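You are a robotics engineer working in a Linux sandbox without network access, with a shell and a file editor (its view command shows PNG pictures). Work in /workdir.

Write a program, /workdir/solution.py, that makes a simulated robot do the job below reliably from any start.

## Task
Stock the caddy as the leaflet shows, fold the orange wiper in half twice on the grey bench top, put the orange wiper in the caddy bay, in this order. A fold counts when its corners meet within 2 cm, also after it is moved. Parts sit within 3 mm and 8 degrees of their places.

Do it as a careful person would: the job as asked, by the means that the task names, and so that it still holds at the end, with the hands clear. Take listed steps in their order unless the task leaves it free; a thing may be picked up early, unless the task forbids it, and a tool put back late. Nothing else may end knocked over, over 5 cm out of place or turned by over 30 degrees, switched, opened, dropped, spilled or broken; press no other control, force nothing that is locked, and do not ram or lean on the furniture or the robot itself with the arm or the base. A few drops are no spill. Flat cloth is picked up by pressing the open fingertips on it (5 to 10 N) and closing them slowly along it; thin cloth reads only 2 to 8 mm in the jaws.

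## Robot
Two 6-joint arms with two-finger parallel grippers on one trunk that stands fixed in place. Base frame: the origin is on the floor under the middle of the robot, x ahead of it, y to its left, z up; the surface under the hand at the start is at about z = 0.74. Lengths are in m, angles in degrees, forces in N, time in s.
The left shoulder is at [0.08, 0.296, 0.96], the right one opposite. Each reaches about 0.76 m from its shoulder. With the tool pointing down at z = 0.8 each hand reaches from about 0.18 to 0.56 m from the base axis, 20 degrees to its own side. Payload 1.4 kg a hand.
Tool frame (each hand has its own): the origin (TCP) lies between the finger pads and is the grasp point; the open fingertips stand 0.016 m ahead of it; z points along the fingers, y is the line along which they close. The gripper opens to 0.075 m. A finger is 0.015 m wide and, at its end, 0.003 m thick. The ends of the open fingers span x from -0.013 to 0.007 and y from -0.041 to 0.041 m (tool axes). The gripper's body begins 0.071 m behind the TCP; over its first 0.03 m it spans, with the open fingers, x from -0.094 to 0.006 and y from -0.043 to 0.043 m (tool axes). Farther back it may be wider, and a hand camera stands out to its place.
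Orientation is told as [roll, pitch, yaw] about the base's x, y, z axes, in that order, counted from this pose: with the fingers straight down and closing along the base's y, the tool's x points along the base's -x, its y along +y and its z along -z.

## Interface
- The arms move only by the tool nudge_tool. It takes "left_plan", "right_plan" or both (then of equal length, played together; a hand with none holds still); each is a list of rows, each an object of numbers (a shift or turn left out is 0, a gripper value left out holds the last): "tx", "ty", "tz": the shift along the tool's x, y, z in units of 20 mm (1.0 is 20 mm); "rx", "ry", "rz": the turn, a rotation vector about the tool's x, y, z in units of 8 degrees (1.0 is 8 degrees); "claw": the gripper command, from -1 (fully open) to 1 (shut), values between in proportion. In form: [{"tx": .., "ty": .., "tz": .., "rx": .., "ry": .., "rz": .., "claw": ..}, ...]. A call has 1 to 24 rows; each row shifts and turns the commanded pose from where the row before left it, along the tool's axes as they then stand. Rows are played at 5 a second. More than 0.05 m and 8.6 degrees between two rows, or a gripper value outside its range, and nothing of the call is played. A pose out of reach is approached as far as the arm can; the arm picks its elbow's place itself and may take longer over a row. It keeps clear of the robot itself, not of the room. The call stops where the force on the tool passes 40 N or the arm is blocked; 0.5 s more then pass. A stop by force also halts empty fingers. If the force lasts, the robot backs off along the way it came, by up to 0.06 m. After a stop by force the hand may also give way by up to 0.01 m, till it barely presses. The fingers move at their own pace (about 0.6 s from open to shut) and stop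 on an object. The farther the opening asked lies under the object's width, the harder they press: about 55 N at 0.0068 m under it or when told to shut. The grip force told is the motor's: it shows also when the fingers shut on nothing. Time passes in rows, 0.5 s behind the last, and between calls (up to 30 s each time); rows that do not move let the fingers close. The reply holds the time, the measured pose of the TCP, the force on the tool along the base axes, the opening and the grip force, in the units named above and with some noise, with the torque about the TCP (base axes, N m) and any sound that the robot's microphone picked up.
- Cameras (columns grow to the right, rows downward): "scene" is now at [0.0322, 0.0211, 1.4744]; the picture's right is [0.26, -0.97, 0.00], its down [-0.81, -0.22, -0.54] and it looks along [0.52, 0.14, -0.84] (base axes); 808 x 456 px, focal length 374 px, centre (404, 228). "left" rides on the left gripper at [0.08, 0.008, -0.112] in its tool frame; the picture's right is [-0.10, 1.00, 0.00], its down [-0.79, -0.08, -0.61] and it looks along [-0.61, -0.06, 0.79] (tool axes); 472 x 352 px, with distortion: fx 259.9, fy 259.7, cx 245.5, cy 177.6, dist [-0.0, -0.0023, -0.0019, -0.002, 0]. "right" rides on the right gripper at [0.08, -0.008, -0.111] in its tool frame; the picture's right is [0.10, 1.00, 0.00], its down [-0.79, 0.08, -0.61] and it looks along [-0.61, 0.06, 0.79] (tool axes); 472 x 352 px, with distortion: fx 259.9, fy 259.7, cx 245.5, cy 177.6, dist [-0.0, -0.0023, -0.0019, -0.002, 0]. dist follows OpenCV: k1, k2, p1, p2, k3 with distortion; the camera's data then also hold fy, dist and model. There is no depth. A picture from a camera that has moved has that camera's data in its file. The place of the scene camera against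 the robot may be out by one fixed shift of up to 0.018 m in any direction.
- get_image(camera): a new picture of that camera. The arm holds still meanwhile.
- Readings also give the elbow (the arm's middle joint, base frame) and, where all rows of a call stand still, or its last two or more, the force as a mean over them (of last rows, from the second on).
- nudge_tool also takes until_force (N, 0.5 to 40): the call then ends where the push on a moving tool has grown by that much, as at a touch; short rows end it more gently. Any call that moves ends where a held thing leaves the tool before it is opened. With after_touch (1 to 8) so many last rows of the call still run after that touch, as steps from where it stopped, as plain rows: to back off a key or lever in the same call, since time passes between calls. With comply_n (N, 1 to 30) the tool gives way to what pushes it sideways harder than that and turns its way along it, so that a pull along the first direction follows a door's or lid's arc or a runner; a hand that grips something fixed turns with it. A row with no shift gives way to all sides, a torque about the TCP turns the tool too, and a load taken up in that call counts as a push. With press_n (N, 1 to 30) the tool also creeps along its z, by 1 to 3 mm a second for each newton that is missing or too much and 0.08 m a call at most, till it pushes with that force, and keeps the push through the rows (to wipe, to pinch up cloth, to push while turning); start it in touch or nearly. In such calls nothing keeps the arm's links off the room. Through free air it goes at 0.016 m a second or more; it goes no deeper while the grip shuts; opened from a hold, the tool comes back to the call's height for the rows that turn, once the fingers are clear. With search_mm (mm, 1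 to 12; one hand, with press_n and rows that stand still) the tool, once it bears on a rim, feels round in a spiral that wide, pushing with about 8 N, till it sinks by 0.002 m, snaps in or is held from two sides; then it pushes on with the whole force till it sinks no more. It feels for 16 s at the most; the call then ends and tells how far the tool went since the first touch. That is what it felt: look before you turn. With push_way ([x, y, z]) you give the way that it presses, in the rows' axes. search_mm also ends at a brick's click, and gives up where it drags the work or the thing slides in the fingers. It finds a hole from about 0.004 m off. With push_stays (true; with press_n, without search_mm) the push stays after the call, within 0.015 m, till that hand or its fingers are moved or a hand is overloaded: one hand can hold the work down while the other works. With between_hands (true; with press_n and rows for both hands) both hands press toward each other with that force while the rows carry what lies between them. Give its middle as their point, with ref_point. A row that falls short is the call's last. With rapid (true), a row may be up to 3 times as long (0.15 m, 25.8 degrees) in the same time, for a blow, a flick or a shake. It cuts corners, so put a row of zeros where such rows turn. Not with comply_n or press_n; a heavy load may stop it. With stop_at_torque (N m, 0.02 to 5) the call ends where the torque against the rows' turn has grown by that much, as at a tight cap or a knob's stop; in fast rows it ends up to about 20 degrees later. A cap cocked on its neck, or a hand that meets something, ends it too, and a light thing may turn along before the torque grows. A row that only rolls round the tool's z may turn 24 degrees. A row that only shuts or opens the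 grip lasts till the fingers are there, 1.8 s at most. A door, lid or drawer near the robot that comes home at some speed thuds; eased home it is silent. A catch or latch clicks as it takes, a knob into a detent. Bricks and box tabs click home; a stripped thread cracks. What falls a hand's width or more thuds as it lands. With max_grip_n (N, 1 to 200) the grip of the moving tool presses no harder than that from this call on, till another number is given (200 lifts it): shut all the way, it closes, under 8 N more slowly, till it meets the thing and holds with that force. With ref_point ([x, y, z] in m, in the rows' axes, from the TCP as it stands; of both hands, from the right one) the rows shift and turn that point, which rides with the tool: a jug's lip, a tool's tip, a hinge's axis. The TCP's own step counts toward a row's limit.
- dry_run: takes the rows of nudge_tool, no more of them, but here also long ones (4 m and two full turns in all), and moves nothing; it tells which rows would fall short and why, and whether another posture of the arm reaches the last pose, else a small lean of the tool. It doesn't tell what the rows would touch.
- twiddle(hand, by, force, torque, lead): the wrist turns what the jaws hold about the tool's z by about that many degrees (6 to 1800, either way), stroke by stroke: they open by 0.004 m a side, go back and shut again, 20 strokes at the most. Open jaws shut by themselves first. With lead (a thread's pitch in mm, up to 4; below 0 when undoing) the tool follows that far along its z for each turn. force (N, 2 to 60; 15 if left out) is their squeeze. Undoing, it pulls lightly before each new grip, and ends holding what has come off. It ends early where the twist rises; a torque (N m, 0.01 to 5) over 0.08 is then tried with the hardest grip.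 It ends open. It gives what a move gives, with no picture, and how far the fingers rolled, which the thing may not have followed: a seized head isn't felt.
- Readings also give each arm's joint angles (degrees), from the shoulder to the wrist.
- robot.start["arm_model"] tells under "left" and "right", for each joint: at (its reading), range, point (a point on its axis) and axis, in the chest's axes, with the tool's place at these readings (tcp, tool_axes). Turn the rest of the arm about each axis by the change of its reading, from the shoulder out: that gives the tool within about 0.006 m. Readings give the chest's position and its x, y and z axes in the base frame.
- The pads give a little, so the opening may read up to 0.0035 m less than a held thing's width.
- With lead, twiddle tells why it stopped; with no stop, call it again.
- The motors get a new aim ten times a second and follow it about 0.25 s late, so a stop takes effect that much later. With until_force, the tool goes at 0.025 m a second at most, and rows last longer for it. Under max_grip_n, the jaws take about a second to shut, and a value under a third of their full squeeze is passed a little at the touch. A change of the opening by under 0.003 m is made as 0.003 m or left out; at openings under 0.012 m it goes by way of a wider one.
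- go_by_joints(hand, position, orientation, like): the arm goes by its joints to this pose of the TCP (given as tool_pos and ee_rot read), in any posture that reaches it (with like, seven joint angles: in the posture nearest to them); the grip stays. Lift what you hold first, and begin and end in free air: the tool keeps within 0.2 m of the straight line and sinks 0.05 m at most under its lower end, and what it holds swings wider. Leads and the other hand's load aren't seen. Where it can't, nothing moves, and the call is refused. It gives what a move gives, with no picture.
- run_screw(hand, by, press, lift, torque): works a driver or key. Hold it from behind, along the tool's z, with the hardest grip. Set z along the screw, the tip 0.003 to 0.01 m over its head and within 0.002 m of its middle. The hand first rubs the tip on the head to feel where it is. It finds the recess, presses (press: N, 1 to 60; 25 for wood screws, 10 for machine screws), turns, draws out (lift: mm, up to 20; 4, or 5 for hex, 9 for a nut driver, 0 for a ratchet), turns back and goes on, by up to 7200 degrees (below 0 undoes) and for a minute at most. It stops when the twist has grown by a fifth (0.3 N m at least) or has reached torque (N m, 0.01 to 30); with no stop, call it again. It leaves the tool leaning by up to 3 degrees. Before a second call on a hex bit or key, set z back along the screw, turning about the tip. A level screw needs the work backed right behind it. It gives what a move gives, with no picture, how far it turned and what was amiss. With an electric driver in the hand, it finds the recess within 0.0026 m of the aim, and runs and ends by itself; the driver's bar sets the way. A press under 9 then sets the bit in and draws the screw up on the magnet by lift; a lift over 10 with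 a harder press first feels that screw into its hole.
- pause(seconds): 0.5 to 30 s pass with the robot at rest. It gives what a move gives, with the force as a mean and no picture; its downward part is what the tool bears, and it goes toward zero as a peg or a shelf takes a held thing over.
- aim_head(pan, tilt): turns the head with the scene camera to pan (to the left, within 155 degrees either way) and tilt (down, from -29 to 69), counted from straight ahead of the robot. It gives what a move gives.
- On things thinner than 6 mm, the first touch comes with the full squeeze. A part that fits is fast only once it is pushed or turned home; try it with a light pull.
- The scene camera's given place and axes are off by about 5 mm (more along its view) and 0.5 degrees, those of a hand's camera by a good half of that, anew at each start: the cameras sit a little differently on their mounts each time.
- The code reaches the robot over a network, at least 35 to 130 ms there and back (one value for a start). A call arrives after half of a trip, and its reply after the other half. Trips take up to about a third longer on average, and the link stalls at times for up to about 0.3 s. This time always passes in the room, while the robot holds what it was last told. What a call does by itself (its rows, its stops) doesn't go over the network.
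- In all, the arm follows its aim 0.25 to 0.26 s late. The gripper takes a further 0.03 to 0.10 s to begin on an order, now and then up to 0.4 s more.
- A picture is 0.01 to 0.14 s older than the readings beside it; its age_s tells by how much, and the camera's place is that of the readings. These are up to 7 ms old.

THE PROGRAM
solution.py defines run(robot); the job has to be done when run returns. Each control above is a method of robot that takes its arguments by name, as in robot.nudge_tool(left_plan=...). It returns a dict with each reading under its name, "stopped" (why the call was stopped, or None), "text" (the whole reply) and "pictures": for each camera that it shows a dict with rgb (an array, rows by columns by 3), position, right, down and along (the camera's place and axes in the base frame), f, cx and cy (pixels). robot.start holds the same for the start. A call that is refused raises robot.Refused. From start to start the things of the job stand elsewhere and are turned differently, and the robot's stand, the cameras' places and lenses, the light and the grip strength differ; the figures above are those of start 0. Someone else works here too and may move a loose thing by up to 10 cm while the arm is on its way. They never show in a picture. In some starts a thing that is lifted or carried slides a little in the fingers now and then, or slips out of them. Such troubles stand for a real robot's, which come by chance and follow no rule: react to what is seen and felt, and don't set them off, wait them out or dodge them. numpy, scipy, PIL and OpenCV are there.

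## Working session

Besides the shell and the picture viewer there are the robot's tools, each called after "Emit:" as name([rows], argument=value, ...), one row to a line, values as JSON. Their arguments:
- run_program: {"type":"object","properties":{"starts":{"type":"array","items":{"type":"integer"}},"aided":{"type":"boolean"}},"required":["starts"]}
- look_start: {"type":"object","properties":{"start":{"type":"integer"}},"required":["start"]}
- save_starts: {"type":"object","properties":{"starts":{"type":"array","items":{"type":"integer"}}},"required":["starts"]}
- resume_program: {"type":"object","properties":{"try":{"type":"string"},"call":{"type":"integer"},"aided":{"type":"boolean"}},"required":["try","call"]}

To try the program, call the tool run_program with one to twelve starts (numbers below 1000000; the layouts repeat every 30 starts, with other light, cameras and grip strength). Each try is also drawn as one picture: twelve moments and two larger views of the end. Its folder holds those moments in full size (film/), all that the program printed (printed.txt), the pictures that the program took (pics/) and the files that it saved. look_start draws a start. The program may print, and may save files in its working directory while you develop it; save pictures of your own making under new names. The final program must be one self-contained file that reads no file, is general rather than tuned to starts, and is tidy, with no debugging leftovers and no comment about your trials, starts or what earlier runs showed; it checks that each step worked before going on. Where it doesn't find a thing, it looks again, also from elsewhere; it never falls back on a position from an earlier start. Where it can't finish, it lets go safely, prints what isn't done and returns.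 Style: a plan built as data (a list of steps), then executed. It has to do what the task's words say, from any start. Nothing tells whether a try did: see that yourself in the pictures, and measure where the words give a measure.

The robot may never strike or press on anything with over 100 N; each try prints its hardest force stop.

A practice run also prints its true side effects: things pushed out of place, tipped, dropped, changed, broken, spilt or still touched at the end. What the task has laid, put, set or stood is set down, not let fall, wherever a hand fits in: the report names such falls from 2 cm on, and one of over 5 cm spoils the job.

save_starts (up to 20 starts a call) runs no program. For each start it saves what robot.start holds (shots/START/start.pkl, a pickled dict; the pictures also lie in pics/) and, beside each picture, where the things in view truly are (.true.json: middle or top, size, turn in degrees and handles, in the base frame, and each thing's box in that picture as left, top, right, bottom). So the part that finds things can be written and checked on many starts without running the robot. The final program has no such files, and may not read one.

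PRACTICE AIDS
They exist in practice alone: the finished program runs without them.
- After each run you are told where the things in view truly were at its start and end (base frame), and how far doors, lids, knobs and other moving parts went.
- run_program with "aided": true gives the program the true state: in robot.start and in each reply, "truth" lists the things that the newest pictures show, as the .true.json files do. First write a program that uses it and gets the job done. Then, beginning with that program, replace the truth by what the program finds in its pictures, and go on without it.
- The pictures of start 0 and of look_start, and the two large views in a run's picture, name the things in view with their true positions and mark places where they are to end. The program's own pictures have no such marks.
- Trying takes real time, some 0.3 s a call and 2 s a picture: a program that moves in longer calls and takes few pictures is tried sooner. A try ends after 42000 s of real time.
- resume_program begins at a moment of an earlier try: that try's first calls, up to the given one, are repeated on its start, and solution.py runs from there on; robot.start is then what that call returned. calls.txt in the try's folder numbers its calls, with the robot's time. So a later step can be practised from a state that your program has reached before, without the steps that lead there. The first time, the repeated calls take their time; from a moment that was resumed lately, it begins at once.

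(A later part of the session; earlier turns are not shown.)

```bash
cd /workdir/dev; ls; wc -l src/*.py; ls ../runs | tail -15; cat c49.py; cat L.sh RR.sh
```

```text
B.sh
FF.sh
L.sh
RR.sh
S.sh
SS.sh
V.sh
build.py
c1.py
c10.py
c11.py
c12.py
c12lib.py
c13.py
c14.py
c14lib.py
c15.py
c16.py
c17.py
c18.py
c19.py
c2.py
c20.py
c21.py
c22.py
c23.py
c24.py
c25.py
c26.py
c27.py
c28.py
c29.py
c3.py
c30.py
c31.py
c32.py
c33.py
c34.py
c35.py
c36.py
c37.py
c38.py
c39.py
c4.py
c40.py
c41.py
c42.py
c43.py
c43lib.py
c44.py
c45t.py
c46t.py
c47t.py
c48t.py
c49.py
c5.py
c50t.py
c51t.py
c6.py
c7.py
c8.py
c8lib.py
c9.py
cal.pkl
calcache.pkl
chk.py
crop.py
cu.py
cur.py
cyc.py
dbg.py
e.py
e1.py
e2.py
e3.py
e4.py
e5.py
e6.py
empty.py
explore.py
f1.py
f2.py
f3.py
f4.py
f5.py
fit1.py
fit2.py
fit3.py
fit4.py
fit5.py
full.py
g1.py
g2.py
geo0.py
hand0.py
heaps.py
k1.py
k2.py
k3.py
k4.py
k5.py
keepD.pkl
kin.py
lib.py
mm.py
mock.py
mont.py
mv.py
old_62.py
old_62b.py
old_62e.py
old_64e.py
old_64f.py
old_66.py
old_66_folding.py
old_66b.py
old_66c.py
old_66d.py
old_66e.py
old_66f.py
old_66g.py
old_arm.py
old_fold1.py
old_fold2.py
old_handling.py
old_wiper.py
old_wiper2.py
old_wiper3.py
p1.py
p1fit.py
parts0.py
parts1.py
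rooms.py
sc.py
src
sv.py
t1.py
t2.py
t_f.py
t_h.py
t_r.py
t_s.py
t_u.py
t_vp.py
tips0.py
trk.py
tu.py
zz.py
   107 src/00_head.py
   304 src/10_arm.py
   115 src/20_view.py
   131 src/25_things.py
   281 src/30_deck.py
   201 src/35_parts.py
   176 src/40_room.py
   137 src/60_wiper.py
   201 src/62_handling.py
   179 src/64_spreading.py
   222 src/66_folding.py
  2054 total
116_start10
117_start10
118_start10
119_start0
119_start1
119_start10
119_start15
119_start2
119_start22
119_start25
119_start3
119_start4
119_start5
119_start6
119_start7
STEPS=[('spread',spread_wiper,lies_flat),('fold1',fold_first,lies_halved),('fold2',fold_second,lies_quartered),('stow',stow_wiper,lies_in_bay)]
def cloth_loop(rig,room,index,until):
    attempt=0; o=survey(rig,'start')
    while _D.time<until:
        name,do,check=STEPS[index]
        top=index
        try:
            do(rig,room,o,attempt); park(rig,room)
        except Trouble as e:
            dbg('TROUBLE',name,e); let_go(rig,room); top=max(index-1,0)
        attempt+=name=='spread'
        o=survey(rig,name)
        if name=='fold1': SE('')
        holding=next((k for k in range(top,-1,-1) if STEPS[k][2](room,o)),-1)
        dbg('RESULT',name,holding==index)
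        index=holding+1
        if index==4: dbg('DONE'); index=0; attempt=0; 
def run(robot):
    rig,caddy=dev_setup(robot); room=dev_room(caddy)
    cloth_loop(rig,room,0,760)
#!/bin/bash
# L.sh N regex : log lines of the last N runs
cd /workdir/runs; for R in $(ls | tail -$(( $1 > 12 ? 1 : $1 ))); do echo == $R; grep -E "TROUB|Error|RESULT|$2" $R/log.txt | sed -E 's/np.float64//g; s/array//g; s/^\[[0-9]*s (c[0-9]*) t[0-9.]*\]/\1/; s/sides.*//; s/ +/ /g' | uniq | cut -c1-${C:-190} | head -${H:-60}; tail -3 $R/printed.txt 2>/dev/null | grep -E "Error|line"; done; date
#!/bin/bash
# RR.sh N : outcome digest of the last N runs
cd /workdir/runs; for R in $(ls | tail -$1); do echo -n "$R: "; python3 - $R <<'PY'
import re,sys
out=[];err=''
for l in open(sys.argv[1]+'/log.txt'):
    m=re.match(r'\[\d+s c(\d+) t([\d.]+)\] (.*)',l)
    if not m: continue
    c,t,x=m.groups()
    e=re.match(r'# (\w+) fold1 err \[([\d. e-]+)\] all ([\d.]+)',x)
    if e: err={'fold1':'/'.join(str(round(1e3*float(v))) for v in e[2].split()),'fold2':str(round(1e3*float(e[3]))),'stow':str(round(1e3*float(e[3])))}.get(e[1],'')
    if x.startswith('TROUBLE'): out.append('!'+' '.join(x.split()[2:])[-22:].replace(' ','_'))
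    if x.startswith('RESULT'):
        _,n,ok=x.split(); out.append(('s' if n=='spread' else n)+(f'({err})' if err else '')+('+' if ok=='True' else '-')+(f'c{c}' if ok=='True' else ''))
print(' '.join(out),'t',t)
PY
done
```

```bash
cd /workdir/dev; cat src/64_spreading.py
```

```text
# ---------------------------------------------------------------- spreading the wiper out

SIDE_GAP = 0.04
TIP_DEPTH = 0.019
DIAGONAL = WIPER_SIDE * np.sqrt(2)
# The way of fingertips that keep cloth taut while they lay it out, from hanging free to lying: the distance
# to go and the height, in lengths of the cloth, and the share that is left of an extra drag.
TAUT_WAY = np.array([(1.02, 1.1, 1), (0.815, 0.926, 0.6), (0.58, 0.785, 0.3), (0.34, 0.585, 0.15), (0.15, 0.36, 0.05), (0.04, 0.17, 0)])


def working_corner(room):
    """Where the near left corner of the wiper is to lie: beside the caddy, in reach of both hands."""
    return np.array([max(room.front + 0.015, 0.275), min(room.caddy[1, 3] - CADDY_HALF[1] - SIDE_GAP, 0), WIPER_Z])


def pleats_near(room, outline, tip, hem=None, inset=0.011):
    """For some directions, or along a hem, the pleat nearest to a tip that has both fingertips on the cloth."""
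    places = Chart(tip - 0.1, tip + 0.1, 0.002).points(WIPER_Z).reshape(-1, 3)
    places[:, 0] = np.maximum(places[:, 0], max(room.front + 0.012, 0.262))
    pinches, inward = [], outline.inward_at(tip)
    headings = inward + np.arange(-75, 90, 30) if hem is None else [heading_of(hem * (hem @ level(inward)))]
    for way in level(np.array(headings)):
        draw = way * PLEAT_OPENING / 2
        inside = np.minimum(*(WIPER_CHART.read(outline.depth, places + side * draw) for side in (-1, 1)))
        costs = np.linalg.norm(places - tip, axis=1) + 5 * np.maximum(inset - inside, 0)
        pinches.append(Pinch(places[costs.argmin()], way, drift=draw, cost=costs.min() / 0.01))
    return pinches


def gathers_near(room, outline, tip):
    """For some directions the pinch that stands astride a tip and pushes its edges together."""
    offsets = outline.points[np.linalg.norm(outline.points - tip, axis=1) < 0.03] - tip
    pinches = []
    for turn, facing in product((0, -15, 15, -30, 30), (1, -1)):
        ahead, across = level(outline.inward_at(tip) + turn + np.array([0, 90]))
        depth = TIP_DEPTH - 0.004 * facing
        sides = offsets[offsets @ ahead < depth + 0.002] @ across
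        place = at_height(tip + (depth - 0.008) * ahead + across * (sides.min() + sides.max()) / 2, BENCH_Z)
        pinches.append(Pinch(place, across, max(np.ptp(sides), 0.02) + 0.016, 0.008 * ahead, facing * ahead,
                             (turn / 12) ** 2, weight=4.5))
    return pinches


def take_tips(rig, room, outline, wanted, pinches_near):
    """Pinch tips of the outline, each where a look from close by shows it."""
    idle = next((arm.balls for hand, arm in rig.arms.items() if hand not in wanted), None)
    pinches = {hand: pinches_near(room, outline, tip) for hand, tip in wanted.items()}
    holds = choose_holds(room, pinches, idle)
    hover_over(rig, room, holds, 0.06)
    for hand, tip in wanted.items():
        closer = Outline(rig.look(hand), holds[hand].pinch.place)
        near = np.linalg.norm(closer.points - tip, axis=1) < 0.035
        if not near.any():
            raise Trouble("the wiper is not where it was")
        nearest = np.flatnonzero(near)[(closer.points[near] @ level(outline.inward_at(tip))).argmin()]
        dbg('closer', hand, tip[:2], np.round(1e3 * (closer.points[nearest] - tip)[:2]), closer.sure[nearest])  #dbg
        if closer.sure[nearest] and pinches_near is gathers_near:
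            pinches[hand] = gathers_near(room, closer, closer.points[nearest])
        elif closer.sure[nearest]:
            pinches[hand] = [pinch.moved(pose_of(closer.points[nearest] - tip)) for pinch in pinches[hand]]
        pinches[hand] = [replace(pinch, facing=level(holds[hand].heading)) for pinch in pinches[hand]
                         if pinch.facing is None or pinch.facing @ level(holds[hand].heading) > 0]
    holds = choose_holds(room, pinches, idle)
    hover_over(rig, room, holds, 0.03)
    return close_on(rig, holds)


def take_one_ply(rig, room, hand, heading, choices):
    """Pinch the tip that points toward a heading; again and in other ways while that takes no ply or several."""
    for left, pinches_near in reversed(list(enumerate(reversed(choices)))):
        outline = Outline(rig.look("scene"))
        try:
            take_tips(rig, room, outline, {hand: outline.farthest(heading)}, pinches_near)
            if rig.arms[hand].opening < ONE_PLY or not left:
                return
        except Trouble:
            if not left:
                raise
        let_go(rig, room, [hand])


def draw_along(rig, room, ends, axes, way, length, drag=0.0, **options):
    """Lift held cloth of a length until it hangs free, and draw it out along a way to end points.

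    The cloth stays as taut as its weight can hold, so that nothing is tucked under as it lands.
    """
    stations = [(length * back + drag * left, length * up) for back, up, left in TAUT_WAY]
    tracks = {hand: [at_height(end - back * way, WIPER_Z + up) for back, up in stations if WIPER_Z + up > end[2]] + [end]
              for hand, end in ends.items()}
    carry_wiper(rig, room, {hand: track[0] for hand, track in tracks.items()}, axes, **options)
    rig.look('scene'); W('hanging')  #dbg
    lead_wiper(rig, room, {hand: track[1:] for hand, track in tracks.items()}, axes, **options)


def lay_away(rig, room, span):
    """Lay cloth that both hands hold by a hem out flat and let go of it, so that the opposite hem lies nearest."""
    end = working_corner(room) + [0.29, -0.02, 0.02]
    ends, axes = {"left": end, "right": end - span * level(90)}, {"left": tool_axes(-20, 35), "right": tool_axes(10, 25)}
    draw_along(rig, room, ends, axes, level(0), 0.265, min(end[0] - 0.505, 0.07))
    let_go(rig, room)


def unfold(rig, room, heading):
    """Open the cloth corner by corner: what trails behind when it is drawn out is one of its own corners."""
    start, length = working_corner(room) + 0.015 * UP, DIAGONAL - TIP_DEPTH
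    for count in range(5):
        take_one_ply(rig, room, "right", heading, (gathers_near, pleats_near))
        draw_along(rig, room, {"right": start + [0.12, -0.04 - length, 0]}, {"right": tool_axes(50, 10)}, level(-90), length - 0.03)
        offsets = Outline(rig.look("scene")).points - tips(rig)["right"]
        trailing = offsets[np.linalg.norm(offsets, axis=1).argmax()]
        heading = heading_of(trailing)
        dbg('# drawn', np.linalg.norm(trailing)); W('drawn')  #dbg
        if np.linalg.norm(trailing) > length - 0.055 - 0.015 * count:
            break
        let_go(rig, room)
    else:
        raise Trouble("the wiper does not fall open")
    take_one_ply(rig, room, "left", heading, (gathers_near, pleats_near))
    ends = {"left": start + [0.24, -0.02, 0], "right": start + [0.24, -0.015 - span_of(rig), 0]}
    draw_along(rig, room, ends, {"left": tool_axes(-50, 35), "right": tool_axes(50, 10)}, level(0), DIAGONAL / 2)
    let_go(rig, room, ["right"])
    rig.look('scene'); dbg('# triangle'); W('triangle')  #dbg
    take_one_ply(rig, room, "right", 180, [partial(pleats_near, inset=inset) for inset in (0.025, 0.04, 0.03)])
    lay_away(rig, room, min(span_of(rig) + 0.01, WIPER_SIDE - 0.04))


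def tip_cost(room, corner):
    """How little a tip of the outline promises to be one of the cloth's own corners."""
    return corner.blunt / 0.01 + abs(corner.angle - 90) / 20 + 0.03 / corner.lengths.min() + 5 * (corner.point[0] < room.front)


def hem_cost(room, outline, left, right):
    """How little two tips promise to be the ends of one hem that the hands can take."""
    span = right.point - left.point
    count = (right.index - left.index) % len(outline.points)
    rims = np.split(np.roll(outline.points, -left.index, 0) - left.point, [count])
    bulges = [np.abs(np.cross(rim, unit(span))[:, 2]).max() for rim in rims]
    awkward = abs(wrapped(-90 - heading_of(span))) > 45 or bulges[0] > bulges[1]
    return (min(bulges) / 0.015 + abs(np.linalg.norm(span) - WIPER_SIDE) / 0.02
            + tip_cost(room, left) + tip_cost(room, right) + 100 * awkward)


def hem_to_smooth(room, outline):
    """The ends of the most promising hem that the hands can take, or None."""
    hems = [(hem_cost(room, outline, *pair), *(corner.point for corner in pair)) for pair in permutations(outline.corners, 2)]
    for cost, left, right in sorted(hems, key=lambda hem: hem[0]):
        dbg('hem cost', round(cost, 1), left, right)  #dbg
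        if cost > 9 or outline.area < 0.043:
            return None
        if best_holds(room, {hand: pleats_near(room, outline, tip, right - left) for hand, tip in zip(SIDE, (left, right))})[0]:
            return left, right


def fetch_back(rig, room, outline):
    """Take cloth that lies on the caddy, or where its tips cannot be had, to the free part of the bench."""
    places = outline.middle + np.r_[np.zeros((1, 3)), 0.04 * level(np.arange(0, 360, 60))] + 0.006 * UP
    pleats = [Pinch(place, level(heading), cost=1e3 * np.sum((place - outline.middle) ** 2))
              for place in places if WIPER_CHART.read(outline.depth, place) > 0.015 for heading in range(0, 180, 30)]
    holds = choose_holds(room, {"right": pleats}, rig.arms["left"].balls)
    hover_over(rig, room, holds, 0.05)
    close_on(rig, holds)
    draw_along(rig, room, {"right": working_corner(room) + [0.12, -0.3, 0.015]}, {"right": tool_axes(30, 10)}, level(-90), 0.22)
    let_go(rig, room)


def spread_wiper(rig, room, outline, attempt):
    """One go at getting the cloth flat, by the means that its outline and the goes so far suggest."""
    near, hem = near_hem(outline), hem_to_smooth(room, outline)
    holds = near and outline.area > 0.5 * WIPER_SIDE**2 and hem_holds(room, near, [squaring(room, near)])
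    if outline.middle[1] > room.caddy[1, 3] - CADDY_HALF[1] or attempt % 8 == 7:
        fetch_back(rig, room, outline)
    elif holds and attempt % 4 != 3:
        draw_back(rig, room, near, holds)
    elif hem and attempt % 8 != 4:
        take_tips(rig, room, outline, dict(zip(SIDE, hem)), partial(pleats_near, hem=hem[1] - hem[0]))
        lay_away(rig, room, span_of(rig))
    else:
        best = min(outline.corners, key=lambda corner: tip_cost(room, corner), default=None)
        unfold(rig, room, heading_of(best.point - outline.middle) if attempt and best else -125)
```

```bash
cd /workdir/dev; ./RR.sh 12; for s in 0 3 7; do tail -2 ../runs/119_start$s/printed.txt | cut -c1-200; done; cat src/62_handling.py
```

```text
119_start0: s- s- s- s- !id_not_catch_the_wiper s- s- s- t 530.2
119_start1: !id_not_catch_the_wiper s- !per_does_not_fall_open s- s- s- !id_not_catch_the_wiper s- !he_wiper_where_it_lies s- t 760.3
119_start10: !id_not_catch_the_wiper s- s- !per_does_not_fall_open s- s- t 857.2
119_start15: !per_does_not_fall_open s- !he_wiper_where_it_lies s- s- s- t 997.9
119_start2: s- s- s- s- !per_does_not_fall_open s- s- t 1021.4
119_start22: s- s- !id_not_catch_the_wiper s- s- !per_does_not_fall_open s- t 957.2
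119_start25: s- !per_does_not_fall_open s- s- s- s- t 947.1
119_start3: s- s+c146 fold1(13/20)+c171 fold2(40)+c189 stow(91)- t 387.7
119_start4: s- !id_not_catch_the_wiper s- !id_not_catch_the_wiper s- s- s- !id_not_catch_the_wiper s- s- t 881.6
119_start5: s- s- !per_does_not_fall_open s- t 814.5
119_start6: s- s- s- s- s- s- t 771.8
119_start7: !id_not_catch_the_wiper s- s- !_now_the_measured_one) s+c178 fold1(36/10)- s- s- s- s- t 684.5
# ---------------------------------------------------------------- handling the wiper

PLEAT_OPENING = 0.040
PLY = 0.002
# Openings of the jaws: empty, the least with a good hold, the most with one ply, the most with any cloth.
EMPTY, THINNEST, ONE_PLY, THICKEST = 0.0002, 0.0008, 0.0031, 0.018


@dataclass
class Pinch:
    """A grip on flat cloth: the place between the open fingertips and the way from the first to the second.

    Fingertips that stand on the cloth draw its top ply into a pleat; on the bench astride a corner they
    gather all plies. The hand moves by drift while its fingers close. facing, if given,
    tells which way round the hand has to stand. The second fingertip stands higher than the first by rise.
    """

    place: np.ndarray
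    way: np.ndarray
    opening: float = PLEAT_OPENING
    drift: np.ndarray = field(default_factory=lambda: np.zeros(3))
    facing: np.ndarray = None
    cost: float = 0.0
    rise: float = 0.0
    weight: float = 7.0
    most_lean: int = 55

    def at(self, opening):
        return self.place + self.drift * max(1 - opening / self.opening, 0)

    def moved(self, motion):
        turn = motion[:3, :3]
        return replace(self, place=carry(motion, self.place), way=turn @ self.way, drift=turn @ self.drift,
                       facing=None if self.facing is None else turn @ self.facing)


@dataclass
class Hold:
    """A pinch and the hand's heading and lean for it."""

    pinch: Pinch
    heading: float
    lean: float
    cost: float = 0.0

    @property
    def axes(self):
        return tool_axes(self.heading, self.lean)

    def pose(self, opening=FULL_OPENING):
        roll = np.cross(self.pinch.way, UP) * self.pinch.rise / np.clip(opening + 0.003, 0.016, self.pinch.opening)
        return at_tip(self.pinch.at(opening), Rotation.from_rotvec(roll).as_matrix() @ self.axes)

    def moved(self, motion):
        return replace(self, pinch=self.pinch.moved(motion), heading=self.heading + heading_of(motion[:3, 0]))


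def taking(start, turn, end):
    """The level motion that takes one point to another and turns about it."""
    return pose_of(end) @ turn_about_z(turn) @ pose_of(-start)


def tips(rig, hands=SIDE):
    return {hand: tip_of(rig.arms[hand].pose) for hand in hands}


def holds_for(room, hand, pinch, motions):
    """The ways in which a hand can take a pinch and undo it after motions, each with the arm's balls there."""
    holds = [Hold(replace(pinch, facing=level(heading)), heading, lean, pinch.cost + (lean / 25) ** 2)
             for heading in wrapped(heading_of(pinch.way) + np.array([-90, 90])) for lean in range(-20, pinch.most_lean + 1, 5)
             if pinch.facing is None or pinch.facing @ level(heading) > -1e-6]
    poses = np.array([[hold.pose(), hold.pose(0), shifted(hold.pose(), 0.04 * UP)] for hold in holds])
    poses = np.concatenate([poses] + [motion @ poses for motion in motions], 1)
    points, axes = poses[..., :3, 3], poses[..., :3, :3]
    fits = in_reach(hand, points, axes, spare=0.015, room=7).all(1)
    twists = wrapped(heading_of(axes[..., 1]) - 90 - heading_of(points - arm_root(hand)))
    balls = [arm_balls(hand, points[:, k], axes[:, k], pinch.opening * (k % 3 != 1)) for k in range(poses.shape[1])]
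    costs = crowding(np.min([room.clearance(each) for each in balls], 0), 0.015) + ((twists / 70) ** 4).max(1)
    return [(replace(holds[k], cost=holds[k].cost + costs[k]), [(middles[k], radii) for middles, radii in balls])
            for k in np.flatnonzero(fits & (costs < 100))]


def best_holds(room, pinches, idle=None, motions=()):
    """The cheapest holds, out of several pinches for each hand, that keep the arms apart; and their cost.

    idle holds the balls of an arm that stays where it is.
    """
    options = [[option for pinch in some for option in holds_for(room, hand, pinch, motions)] for hand, some in pinches.items()]
    choices = [(sum(hold.cost for hold, _ in each), *zip(*each)) for each in product(*options)]
    best, least = None, 200
    for cost, holds, balls in sorted(choices, key=lambda choice: choice[0]):
        if cost < least:
            cost += crowding(min(map(balls_apart, balls[0], repeat(idle) if idle else balls[1])) - 0.012, 0.025)
        if cost < least:
            best, least = dict(zip(pinches, holds)), cost
    return best, least


def choose_holds(room, pinches, idle=None, motions=()):
    holds, cost = best_holds(room, pinches, idle, motions)
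    if holds is None:
        raise Trouble("the hands cannot take the wiper where it lies")
    dbg('chosen', round(cost, 1), [(round(h.heading), h.lean, h.pinch.place[:2]) for h in holds.values()])  #dbg
    return holds


def hover_over(rig, room, holds, height):
    travel(rig, room, {hand: shifted(hold.pose(), height * UP) for hand, hold in holds.items()},
           jaws={hand: hold.pinch.opening for hand, hold in holds.items()})


def touch_down(rig, poses, weights):
    """Bring fingertips straight down until they press with their weights; returns how far off they are."""
    rig.settle({hand: shifted(pose, 0.009 * UP) for hand, pose in poses.items()}, within=0.002, step=0.02)
    rig.press({hand: [shifted(pose, z * UP) for z in (0.006, 0.003, 0.001, 0, 0)] for hand, pose in poses.items()},
              {hand: [-share * weights[hand] * UP for share in (0, 0, 0, 0.5, 1)] for hand in poses})
    misses = {hand: tips(rig)[hand] - tip_of(pose) for hand, pose in poses.items()}
    dbg('touch', {hand: (np.round(1e3 * misses[hand], 1), rig.arms[hand].force) for hand in poses})  #dbg
    return {hand: np.clip(miss, (-0.01, -0.01, -0.004), (0.01, 0.01, 0.03)) for hand, miss in misses.items()}


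def lift_off(rig, weights, height=0.025, opening=None):
    """Take the weights off the fingertips before they rise, so that they do not skid."""
    rises, shares = (0, 0, 0.003, 0.01, height), (0.6, 0.2, 0, 0, 0)
    rig.press({hand: [shifted(rig.arms[hand].pose, rise * UP) for rise in rises] for hand in weights},
              {hand: [-share * weight * UP for share in shares] for hand, weight in weights.items()},
              None if opening is None else dict.fromkeys(weights, [opening] * len(rises)))


def close_on(rig, holds):
    """Press the fingertips on the cloth, close them along it and lift; returns the holds as they came about."""
    weights = {hand: hold.pinch.weight for hand, hold in holds.items()}
    misses = touch_down(rig, {hand: hold.pose() for hand, hold in holds.items()}, weights)
    for until, push in ((0.014, 3.3), (0.0, 1.6)):
        for _ in range(3):
            count = int(max(max(rig.arms[hand].opening for hand in holds) - until, 0) / 0.0036) + 1
            openings = {hand: line(rig.arms[hand].opening, until, count) for hand in holds}
            ways = {hand: [shifted(hold.pose(each), misses[hand]) for each in openings[hand]] for hand, hold in holds.items()}
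            forces = {hand: [push * unit(hold.pinch.drift) - weights[hand] * UP] * count for hand, hold in holds.items()}
            if not rig.press(ways, forces, openings):
                break
    [rig.look(hand) for hand in holds]; W('closed')  #dbg
    lift_off(rig, weights, opening=0.0)
    dbg('closed', [rig.arms[hand].opening for hand in holds])  #dbg
    if not all(THINNEST <= rig.arms[hand].opening < THICKEST for hand in holds):
        raise Trouble("the fingers did not catch the wiper")
    return {hand: hold.moved(pose_of(at_height(misses[hand], 0))) for hand, hold in holds.items()}


def lead_wiper(rig, room, tracks, ends, shares=None, step=0.025, **options):
    """Lead fingertips along equally long lists of points while the hands turn toward end axes."""
    wishes = {}
    for hand, track in tracks.items():
        start = rig.arms[hand].pose
        end = at_tip(track[-1], ends[hand])
        shares = line(0, 1, len(track)) if shares is None else shares
        wishes[hand] = [at_tip(point, turning(hand, start, end, share)) for point, share in zip(track, shares)]
    follow(rig, room, wishes, step=step, **options)
    if any(rig.arms[hand].opening < EMPTY for hand in tracks):
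        raise Trouble("the wiper slipped out of the fingers")


def line(start, end, count):
    return np.linspace(start, end, count + 1)[1:]


def carry_wiper(rig, room, tops, axes, **options):
    """Lift the held cloth and bring the fingertips to their tops, turning it on the way."""
    starts = tips(rig, tops)
    first, last = (np.mean(list(each.values()), 0) for each in (starts, tops))
    shares = line(0, 1, 10)
    late, early = np.clip(1.6 * shares - 0.6, 0, 1), np.minimum(2 * shares, 1)
    across, up = (late, early) if last[2] > first[2] + 0.05 else (shares, shares**3)
    middles = first + (last - first) * np.c_[across, across, up]
    tracks = {}
    for hand in tops:
        out, goal = starts[hand] - first, tops[hand] - last
        turns = heading_of(out) + wrapped(heading_of(goal) - heading_of(out)) * across
        spans = line(np.linalg.norm(out[:2]), np.linalg.norm(goal[:2]), len(shares))
        tracks[hand] = middles + level(turns) * spans[:, None] + shares[:, None] * goal[2] * UP
    lead_wiper(rig, room, tracks, axes, across, step=0.03, rest=3, **options)


def span_of(rig):
    return np.linalg.norm(np.subtract(*tips(rig).values()))


def park(rig, room, hands=SIDE):
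    travel(rig, room, {hand: park_pose(hand) for hand in hands})


def let_go(rig, room, hands=SIDE):
    """Bring held cloth down well within the bench's edge, open the hands and take them out of the way."""
    holding = {hand: tip for hand, tip in tips(rig, hands).items() if rig.arms[hand].opening < THICKEST and tip[2] > WIPER_Z + 0.035}
    with suppress(Trouble):
        if holding:
            inward = max(room.front + 0.15 - min(tip[0] for tip in holding.values()), 0) * level(0)
            tracks = {hand: [tip + inward / 2, *line(tip + inward, at_height(tip + inward, WIPER_Z + 0.02), 4)] for hand, tip in holding.items()}
            lead_wiper(rig, room, tracks, {hand: rig.arms[hand].pose[:3, :3] for hand in holding})
    rig.shift(dict.fromkeys(hands, 0.003 * UP), jaws=dict.fromkeys(hands, PLEAT_OPENING), rest=2)
    park(rig, room, hands)
```

```bash
cd /workdir/dev; cat src/66_folding.py; cat cyc.py sc.py
```

```text
# ---------------------------------------------------------------- folding the wiper

HALF_SIDE = WIPER_SIDE / 2
TAUT, SHORT = 0.002, 0.024
# An edge of one, two or four plies is gathered this far from the cloth's own corners, and this deep.
CORNER_GAP, GATHER_DEPTH = {1: 0.006, 2: 0.068, 4: 0.045}, {1: 0.022, 2: 0.032, 4: 0.032}
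# The ways of the two folds: the share of the distance gone, and the height.
FIRST_FLIP = [(0.17, 0.085), (0.36, 0.07), (0.55, 0.056), (0.72, 0.047), (0.88, 0.034), (0.96, 0.022), (1, 0.008)]
SECOND_FLIP = [(0.07, 0.026), (0.18, 0.04), (0.33, 0.05), (0.5, 0.054), (0.67, 0.051), (0.78, 0.046), (0.9, 0.036), (0.96, 0.025), (1, 0.012)]


@dataclass
class Hem:
    """An edge of the wiper, with a corner for each hand of someone who faces it from outside."""

    corners: dict

    @classmethod
    def toward(cls, outline, heading):
        return cls({hand: outline.frame[(outline.frame @ level(heading - 45 * side)).argmax()] for hand, side in SIDE.items()})

    @property
    def middle(self):
        return np.mean(list(self.corners.values()), 0)

    @property
    def along(self):
        return unit(self.corners["right"] - self.corners["left"])

    @property
    def inward(self):
        return np.cross(UP, self.along)

    def beside(self, corner, plies):
        """The point of the edge at which so many plies are gathered near a corner."""
        return self.corners[corner] + SIDE[corner] * CORNER_GAP[plies] * self.along


def smooth_hem(outline, heading, depth, within):
    """The hem that faces a heading, if it has its full length and the cloth lies smooth for a depth behind it."""
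    for left, right in permutations(outline.corners, 2):
        hem = Hem({"left": left.point, "right": right.point})
        offsets = (outline.points[outline.sure] - hem.middle) @ np.c_[hem.along, hem.inward]
        along, inward = offsets[offsets[:, 1] < depth].T
        flaws = [abs(np.linalg.norm(left.point - right.point) - WIPER_SIDE), left.blunt, right.blunt,
                 np.abs(np.minimum(HALF_SIDE - np.abs(along), inward)).max()]
        if hem.inward @ level(heading) < -0.75 and max(flaws) < 0.1: dbg('hem', heading, np.round(flaws, 3), round(outline.area / WIPER_SIDE**2, 2))  #dbg
        if hem.inward @ level(heading) < -0.75 and max(flaws) < within:
            return hem


def near_hem(outline):
    return smooth_hem(outline, 180, 0.04, 0.02)


def edge_gathers(hem, corner, plies):
    """Pinches that take all plies near a corner of an edge: one fingertip pins them, the other sweeps along the bench."""
    opening, inside = GATHER_DEPTH[plies] + 0.008, SIDE[corner] * hem.along
    place = at_height(hem.beside(corner, plies) + (opening / 2 - 0.008) * hem.inward, BENCH_Z + 0.0015)
    return [Pinch(place + extra * inside, hem.inward, opening, hem.inward * opening / 2, facing * inside, rise=plies * PLY - 0.0005, weight=4.0)
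            for facing, extra in ((1, 0), (-1, 0.015 * (plies == 1)))]


def hem_holds(room, hem, motions=(), most_lean=55):
    """Holds for both hands on the near hem of open cloth, or None."""
    if hem is None or min(corner[0] for corner in hem.corners.values()) < room.front + 0.008:
        return None
    holds, cost = best_holds(room, {hand: [replace(pinch, most_lean=most_lean) for pinch in edge_gathers(hem, hand, 1)] for hand in SIDE},
                             motions=motions)
    dbg('chosen', cost, holds and [(round(h.heading), h.lean) for h in holds.values()])  #dbg
    return holds if cost < 40 else None


def squaring(room, hem, to_go=0.15):
    """The motion that takes the near hem to a distance beyond its working place."""
    return taking(hem.corners["left"], -92 - heading_of(hem.along), working_corner(room) + [0.006, 0.015, 0] + to_go * level(-2))


def lies_flat(room, outline):
    """Whether the cloth lies open and square, where upright hands can take its near hem."""
    near = near_hem(outline)
    return bool(outline.area > 0.88 * WIPER_SIDE**2 and smooth_hem(outline, 0, 0.07, 0.014) and hem_holds(room, near, most_lean=5)
                and abs(near.along[0]) < 0.2)


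def lies_halved(room, outline):
    return outline.misfit(WIPER_SIDE, HALF_SIDE - 0.01) < 0.02


def lies_quartered(room, outline):
    return outline.misfit(HALF_SIDE - 0.005, HALF_SIDE - 0.005) < 0.025


def lies_in_bay(room, outline):
    offsets = carry(np.linalg.inv(room.caddy), outline.points) - BAY_MIDDLE
    return lies_quartered(room, outline) and np.abs(offsets[:, :2]).max() < BAY_HALF + 0.008


def corner_offsets(outline, hem, corner, depth):
    """How far inward of a hem's expected corner its edge and, for a depth, its side show; None for what is hidden."""
    offsets = (outline.points[outline.sure] - hem.corners[corner]) @ np.c_[hem.inward, SIDE[corner] * hem.along]
    found = [None, None]
    for axis, last in enumerate((0.075, depth)):
        run = offsets[:, 1 - axis] - (found[0] or 0)
        near = (np.abs(offsets[:, axis]) < 0.025) & (run > 0.006) & (run < last)
        if near.sum() > 10:
            found[axis] = np.median(offsets[near, axis])
    dbg('edge off', corner, found)  #dbg
    return found


def gather_edge(rig, room, hem, holds, corners):
    """Take holds near corners of an edge, where a look from close by shows it."""
    hover_over(rig, room, holds, 0.04)
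    for hand, corner in corners.items():
        across, along = corner_offsets(Outline(rig.look(hand), holds[hand].pinch.place), hem, corner, 0.045)
        if across is None:
            raise Trouble("the wiper is not where it was")
        holds = {**holds, hand: holds[hand].moved(pose_of(across * hem.inward + (along or 0) * SIDE[corner] * hem.along))}
    return close_on(rig, holds)


def gather_end(rig, room, end, corner, plies):
    """Take an end of the folded cloth with the right hand."""
    holds = choose_holds(room, {"right": edge_gathers(end, corner, plies)}, rig.arms["left"].balls)
    return gather_edge(rig, room, end, holds, {"right": corner})["right"]


def unroll(rig, hands, way):
    """Let go of a curled edge, so that it falls flat along a way."""
    [rig.look(hand) for hand in hands]; FE('down')  #dbg
    openings = line(0.003, 0.045, 6)
    rig.press({hand: [shifted(rig.arms[hand].pose, each / 2 * way) for each in openings] for hand in hands}, {},
              dict.fromkeys(hands, openings), rest=2)
    rig.shift(dict.fromkeys(hands, 0.05 * UP), step=0.012)


def take_near_hem(rig, room, near, holds):
    """Gather the near hem; tells the holds and how far right of its middle they keep it taut."""
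    holds = gather_edge(rig, room, near, holds, dict(zip(SIDE, SIDE)))
    return holds, {hand: (hold.pinch.at(0) - near.middle) @ near.along - SIDE[hand] * TAUT for hand, hold in holds.items()}


def draw_back(rig, room, near, holds):
    """Hang the cloth from its near hem and lay it out toward the robot; the hands turn only about the hem."""
    holds, reaches = take_near_hem(rig, room, near, holds)
    motion = squaring(room, near, GATHER_DEPTH[1])
    holds = {hand: hold.moved(motion) for hand, hold in holds.items()}
    ends = {hand: carry(motion, near.middle + reach * near.along) + 0.008 * UP for hand, reach in reaches.items()}
    way = -holds["left"].pinch.way
    draw_along(rig, room, ends, {hand: hold.axes for hand, hold in holds.items()}, way, 0.275, 0.01, stiffness=(6, 0.5, 3))
    poses = {hand: at_tip(at_height(ends[hand], BENCH_Z), hold.axes) for hand, hold in holds.items()}
    weights, openings = dict.fromkeys(SIDE, 3.0), line(0.003, 0.04, 8)
    touch_down(rig, poses, weights)
    rig.press({hand: [shifted(rig.arms[hand].pose, each / 2 * way) for each in openings] for hand in SIDE},
              {hand: [2 * way - weights[hand] * UP] * len(openings) for hand in SIDE}, dict.fromkeys(SIDE, openings))
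    lift_off(rig, weights, 0.04)


def flip(rig, room, way, aims, axes, goal, corners):
    """Lead held cloth over a way toward aims, find the goal edge from close by, and let the cloth fall onto it."""
    starts = tips(rig, aims)
    tracks = {hand: np.array([at_height(starts[hand] + share * (aim - starts[hand]), aim[2] + up) for share, up in way]) for hand, aim in aims.items()}
    lead_wiper(rig, room, {hand: track[:-3] for hand, track in tracks.items()}, axes, step=0.02, rest=2)
    asides = []
    for hand, corner in corners.items():
        across, along = corner_offsets(Outline(rig.look(hand), aims[hand]), goal, corner, 0.03)
        tracks[hand] += (across or 0) * goal.inward
        asides += [] if along is None else [SIDE[corner] * along]
    tracks = {hand: track + np.mean(asides or 0) * goal.along for hand, track in tracks.items()}
    lead_wiper(rig, room, {hand: track[-3:] for hand, track in tracks.items()}, {hand: rig.arms[hand].pose[:3, :3] for hand in aims}, step=0.02)
    rig.settle({hand: at_tip(track[-1], rig.arms[hand].pose[:3, :3]) for hand, track in tracks.items()}, within=0.003, tries=1)
    dbg('aims', {hand: track[-1] for hand, track in tracks.items()}, tips(rig, aims))  #dbg
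    unroll(rig, aims, -goal.inward)


def fold_first(rig, room, outline, attempt):
    """Take the near hem, draw the cloth back until its far hem is in reach, and bring the near one over."""
    near = near_hem(outline)
    holds, reaches = take_near_hem(rig, room, near, hem_holds(room, near, most_lean=5))
    axes = {hand: hold.axes for hand, hold in holds.items()}
    far = smooth_hem(outline, 0, 0.07, 0.014)
    aside = max(far.corners["right"][1] - working_corner(room)[1] + 0.012, 0) * -far.along
    back = near.middle + (near.middle[0] - 0.255) * far.inward + aside + 0.09 * UP
    lead_wiper(rig, room, {hand: line(tip + 0.03 * UP, back - reaches[hand] * far.along, 4) for hand, tip in tips(rig).items()}, axes)
    drag = max((np.mean(list(tips(rig).values()), 0) - far.middle) @ far.inward - 0.252, 0)
    far = Hem({corner: point + drag * far.inward + aside for corner, point in far.corners.items()})
    rig.look('scene'); dbg('# back', far.corners, tips(rig)); W('back')  #dbg
    aims = {hand: far.middle - reach * far.along + SHORT * far.inward for hand, reach in reaches.items()}
    flip(rig, room, FIRST_FLIP, aims, {**axes, "left": tool_axes(holds["left"].heading, 25)}, far, {hand: other(hand) for hand in SIDE})


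def fold_second(rig, room, outline, attempt):
    """Bring the doubled cloth's left end over onto its right one, low and with its edge curled up."""
    end, goal = Hem.toward(outline, 90), Hem.toward(outline, -90)
    hold = gather_end(rig, room, end, "left", 2)
    reach = (hold.pinch.at(0) - end.corners["left"]) @ end.along
    aim = goal.corners["right"] - reach * goal.along + (GATHER_DEPTH[2] - 0.013) * goal.inward
    flip(rig, room, SECOND_FLIP, {"right": aim}, {"right": hold.axes}, goal, {"right": "right"})


def stow_wiper(rig, room, outline, attempt):
    """Lift the folded cloth by its open end and lay it out in the bay, from the left to the right."""
    end = Hem.toward(outline, -90)
    hold = gather_end(rig, room, end, "right", 4)
    way = level(heading_of(room.caddy[:3, 0]) - 80)
    aim = at_height(carry(room.caddy, BAY_MIDDLE + [0.07 - CORNER_GAP[4], GATHER_DEPTH[4] - 0.072, 0]), BAY_Z + 0.004)
    upright = hold.moved(turn_about_z(heading_of(-way) - heading_of(end.inward))).axes
    axes = {"right": Rotation.from_rotvec(35 * np.cross(UP, way), degrees=True).as_matrix() @ upright}
    stations = [(0.14, 0.185)] + [(1.08 * up, up) for up in np.linspace(0.125, 0.03, 5)] + [(0, 0.018)]
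    track = [aim - back * way + up * UP for back, up in stations]
    start = tips(rig)["right"]
    rising = [start + back * end.inward + up * UP for back, up in ((0.02, 0.04), (0.06, 0.09), (0.09, 0.175))]
    lead_wiper(rig, room, {"right": rising}, {"right": hold.axes})
    lead_wiper(rig, room, {"right": line(rising[-1], track[0], 5)}, axes, rest=3)
    rig.look('scene'); FE('hanging')  #dbg
    lead_wiper(rig, room, {"right": track[1:]}, axes, step=0.02)
    pose, openings = rig.arms["right"].pose, line(0.008, 0.035, 5)
    rig.press({"right": [shifted(pose, 0.3 * each * UP) for each in openings]}, {}, {"right": openings}, rest=2)
    rig.look('right')  #dbg
    pose = rig.arms["right"].pose
    rig.move({"right": [shifted(pose, up * UP - 0.05 * pose[:3, 2]) for up in (0, 0.04)]}, step=0.012)
import sys,glob,pickle,re
# cyc.py RUN tag,tag -> RUN:n list of scene views with those survey tags
out=[]
for a in sys.argv[1:]:
    R,tags=a.split(':'); tags=tags.split(',')
    calls={int(m.group(1)):m.group(2) for m in re.finditer(r' c(\d+) t[\d.]+\] # (\w+)',open(f'../runs/{R}/log.txt').read())}
    for f in sorted(glob.glob(f'../runs/{R}/v*_scene.pkl')):
        d=pickle.load(open(f,'rb'))
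        if calls.get(d['calls']) in tags: out.append(f"{R}:{int(f.split('/v')[-1][:3])}")
print(','.join(out))
from lib import *
import sys,glob
# sc.py RUN n1,n2 cols scale : scene crops round the wiper with true corners
ims=[]; S=float(sys.argv[4]); cols=int(sys.argv[3])
for item in sys.argv[2].split(','):
    run,n=item.split(':') if ':' in item else (sys.argv[1],item)
    v=load_view(glob.glob(f'../runs/{run}'+('' if '_' in run else '*')+f'/v{int(n):03d}_*.pkl')[0]); w=v.truth['orange wiper']
    c=v.project(np.array(w['own_corners'])); m=v.project(np.array([w['centre']]))[0].astype(int); R=int(sys.argv[5]) if len(sys.argv)>5 else 70
    im=cv2.getRectSubPix(v.rgb.astype(np.float32),(2*R,2*R),tuple(map(float,m))); im=cv2.resize(im,None,fx=S,fy=S,interpolation=cv2.INTER_CUBIC); im=np.clip(im*1.25,0,255).astype(np.uint8)[...,::-1].copy()
    for k,p in enumerate((c-m+R)*S): cv2.circle(im,tuple(int(x) for x in p),2,[(255,0,0),(0,255,0),(255,255,0),(255,0,255)][k],-1)
    cv2.putText(im,item,(2,14),0,0.5,(0,255,0)); ims.append(im)
while len(ims)%cols: ims.append(ims[0]*0)
cv2.imwrite('../view/v.png',np.vstack([np.hstack(ims[i:i+cols]) for i in range(0,len(ims),cols)]))
```

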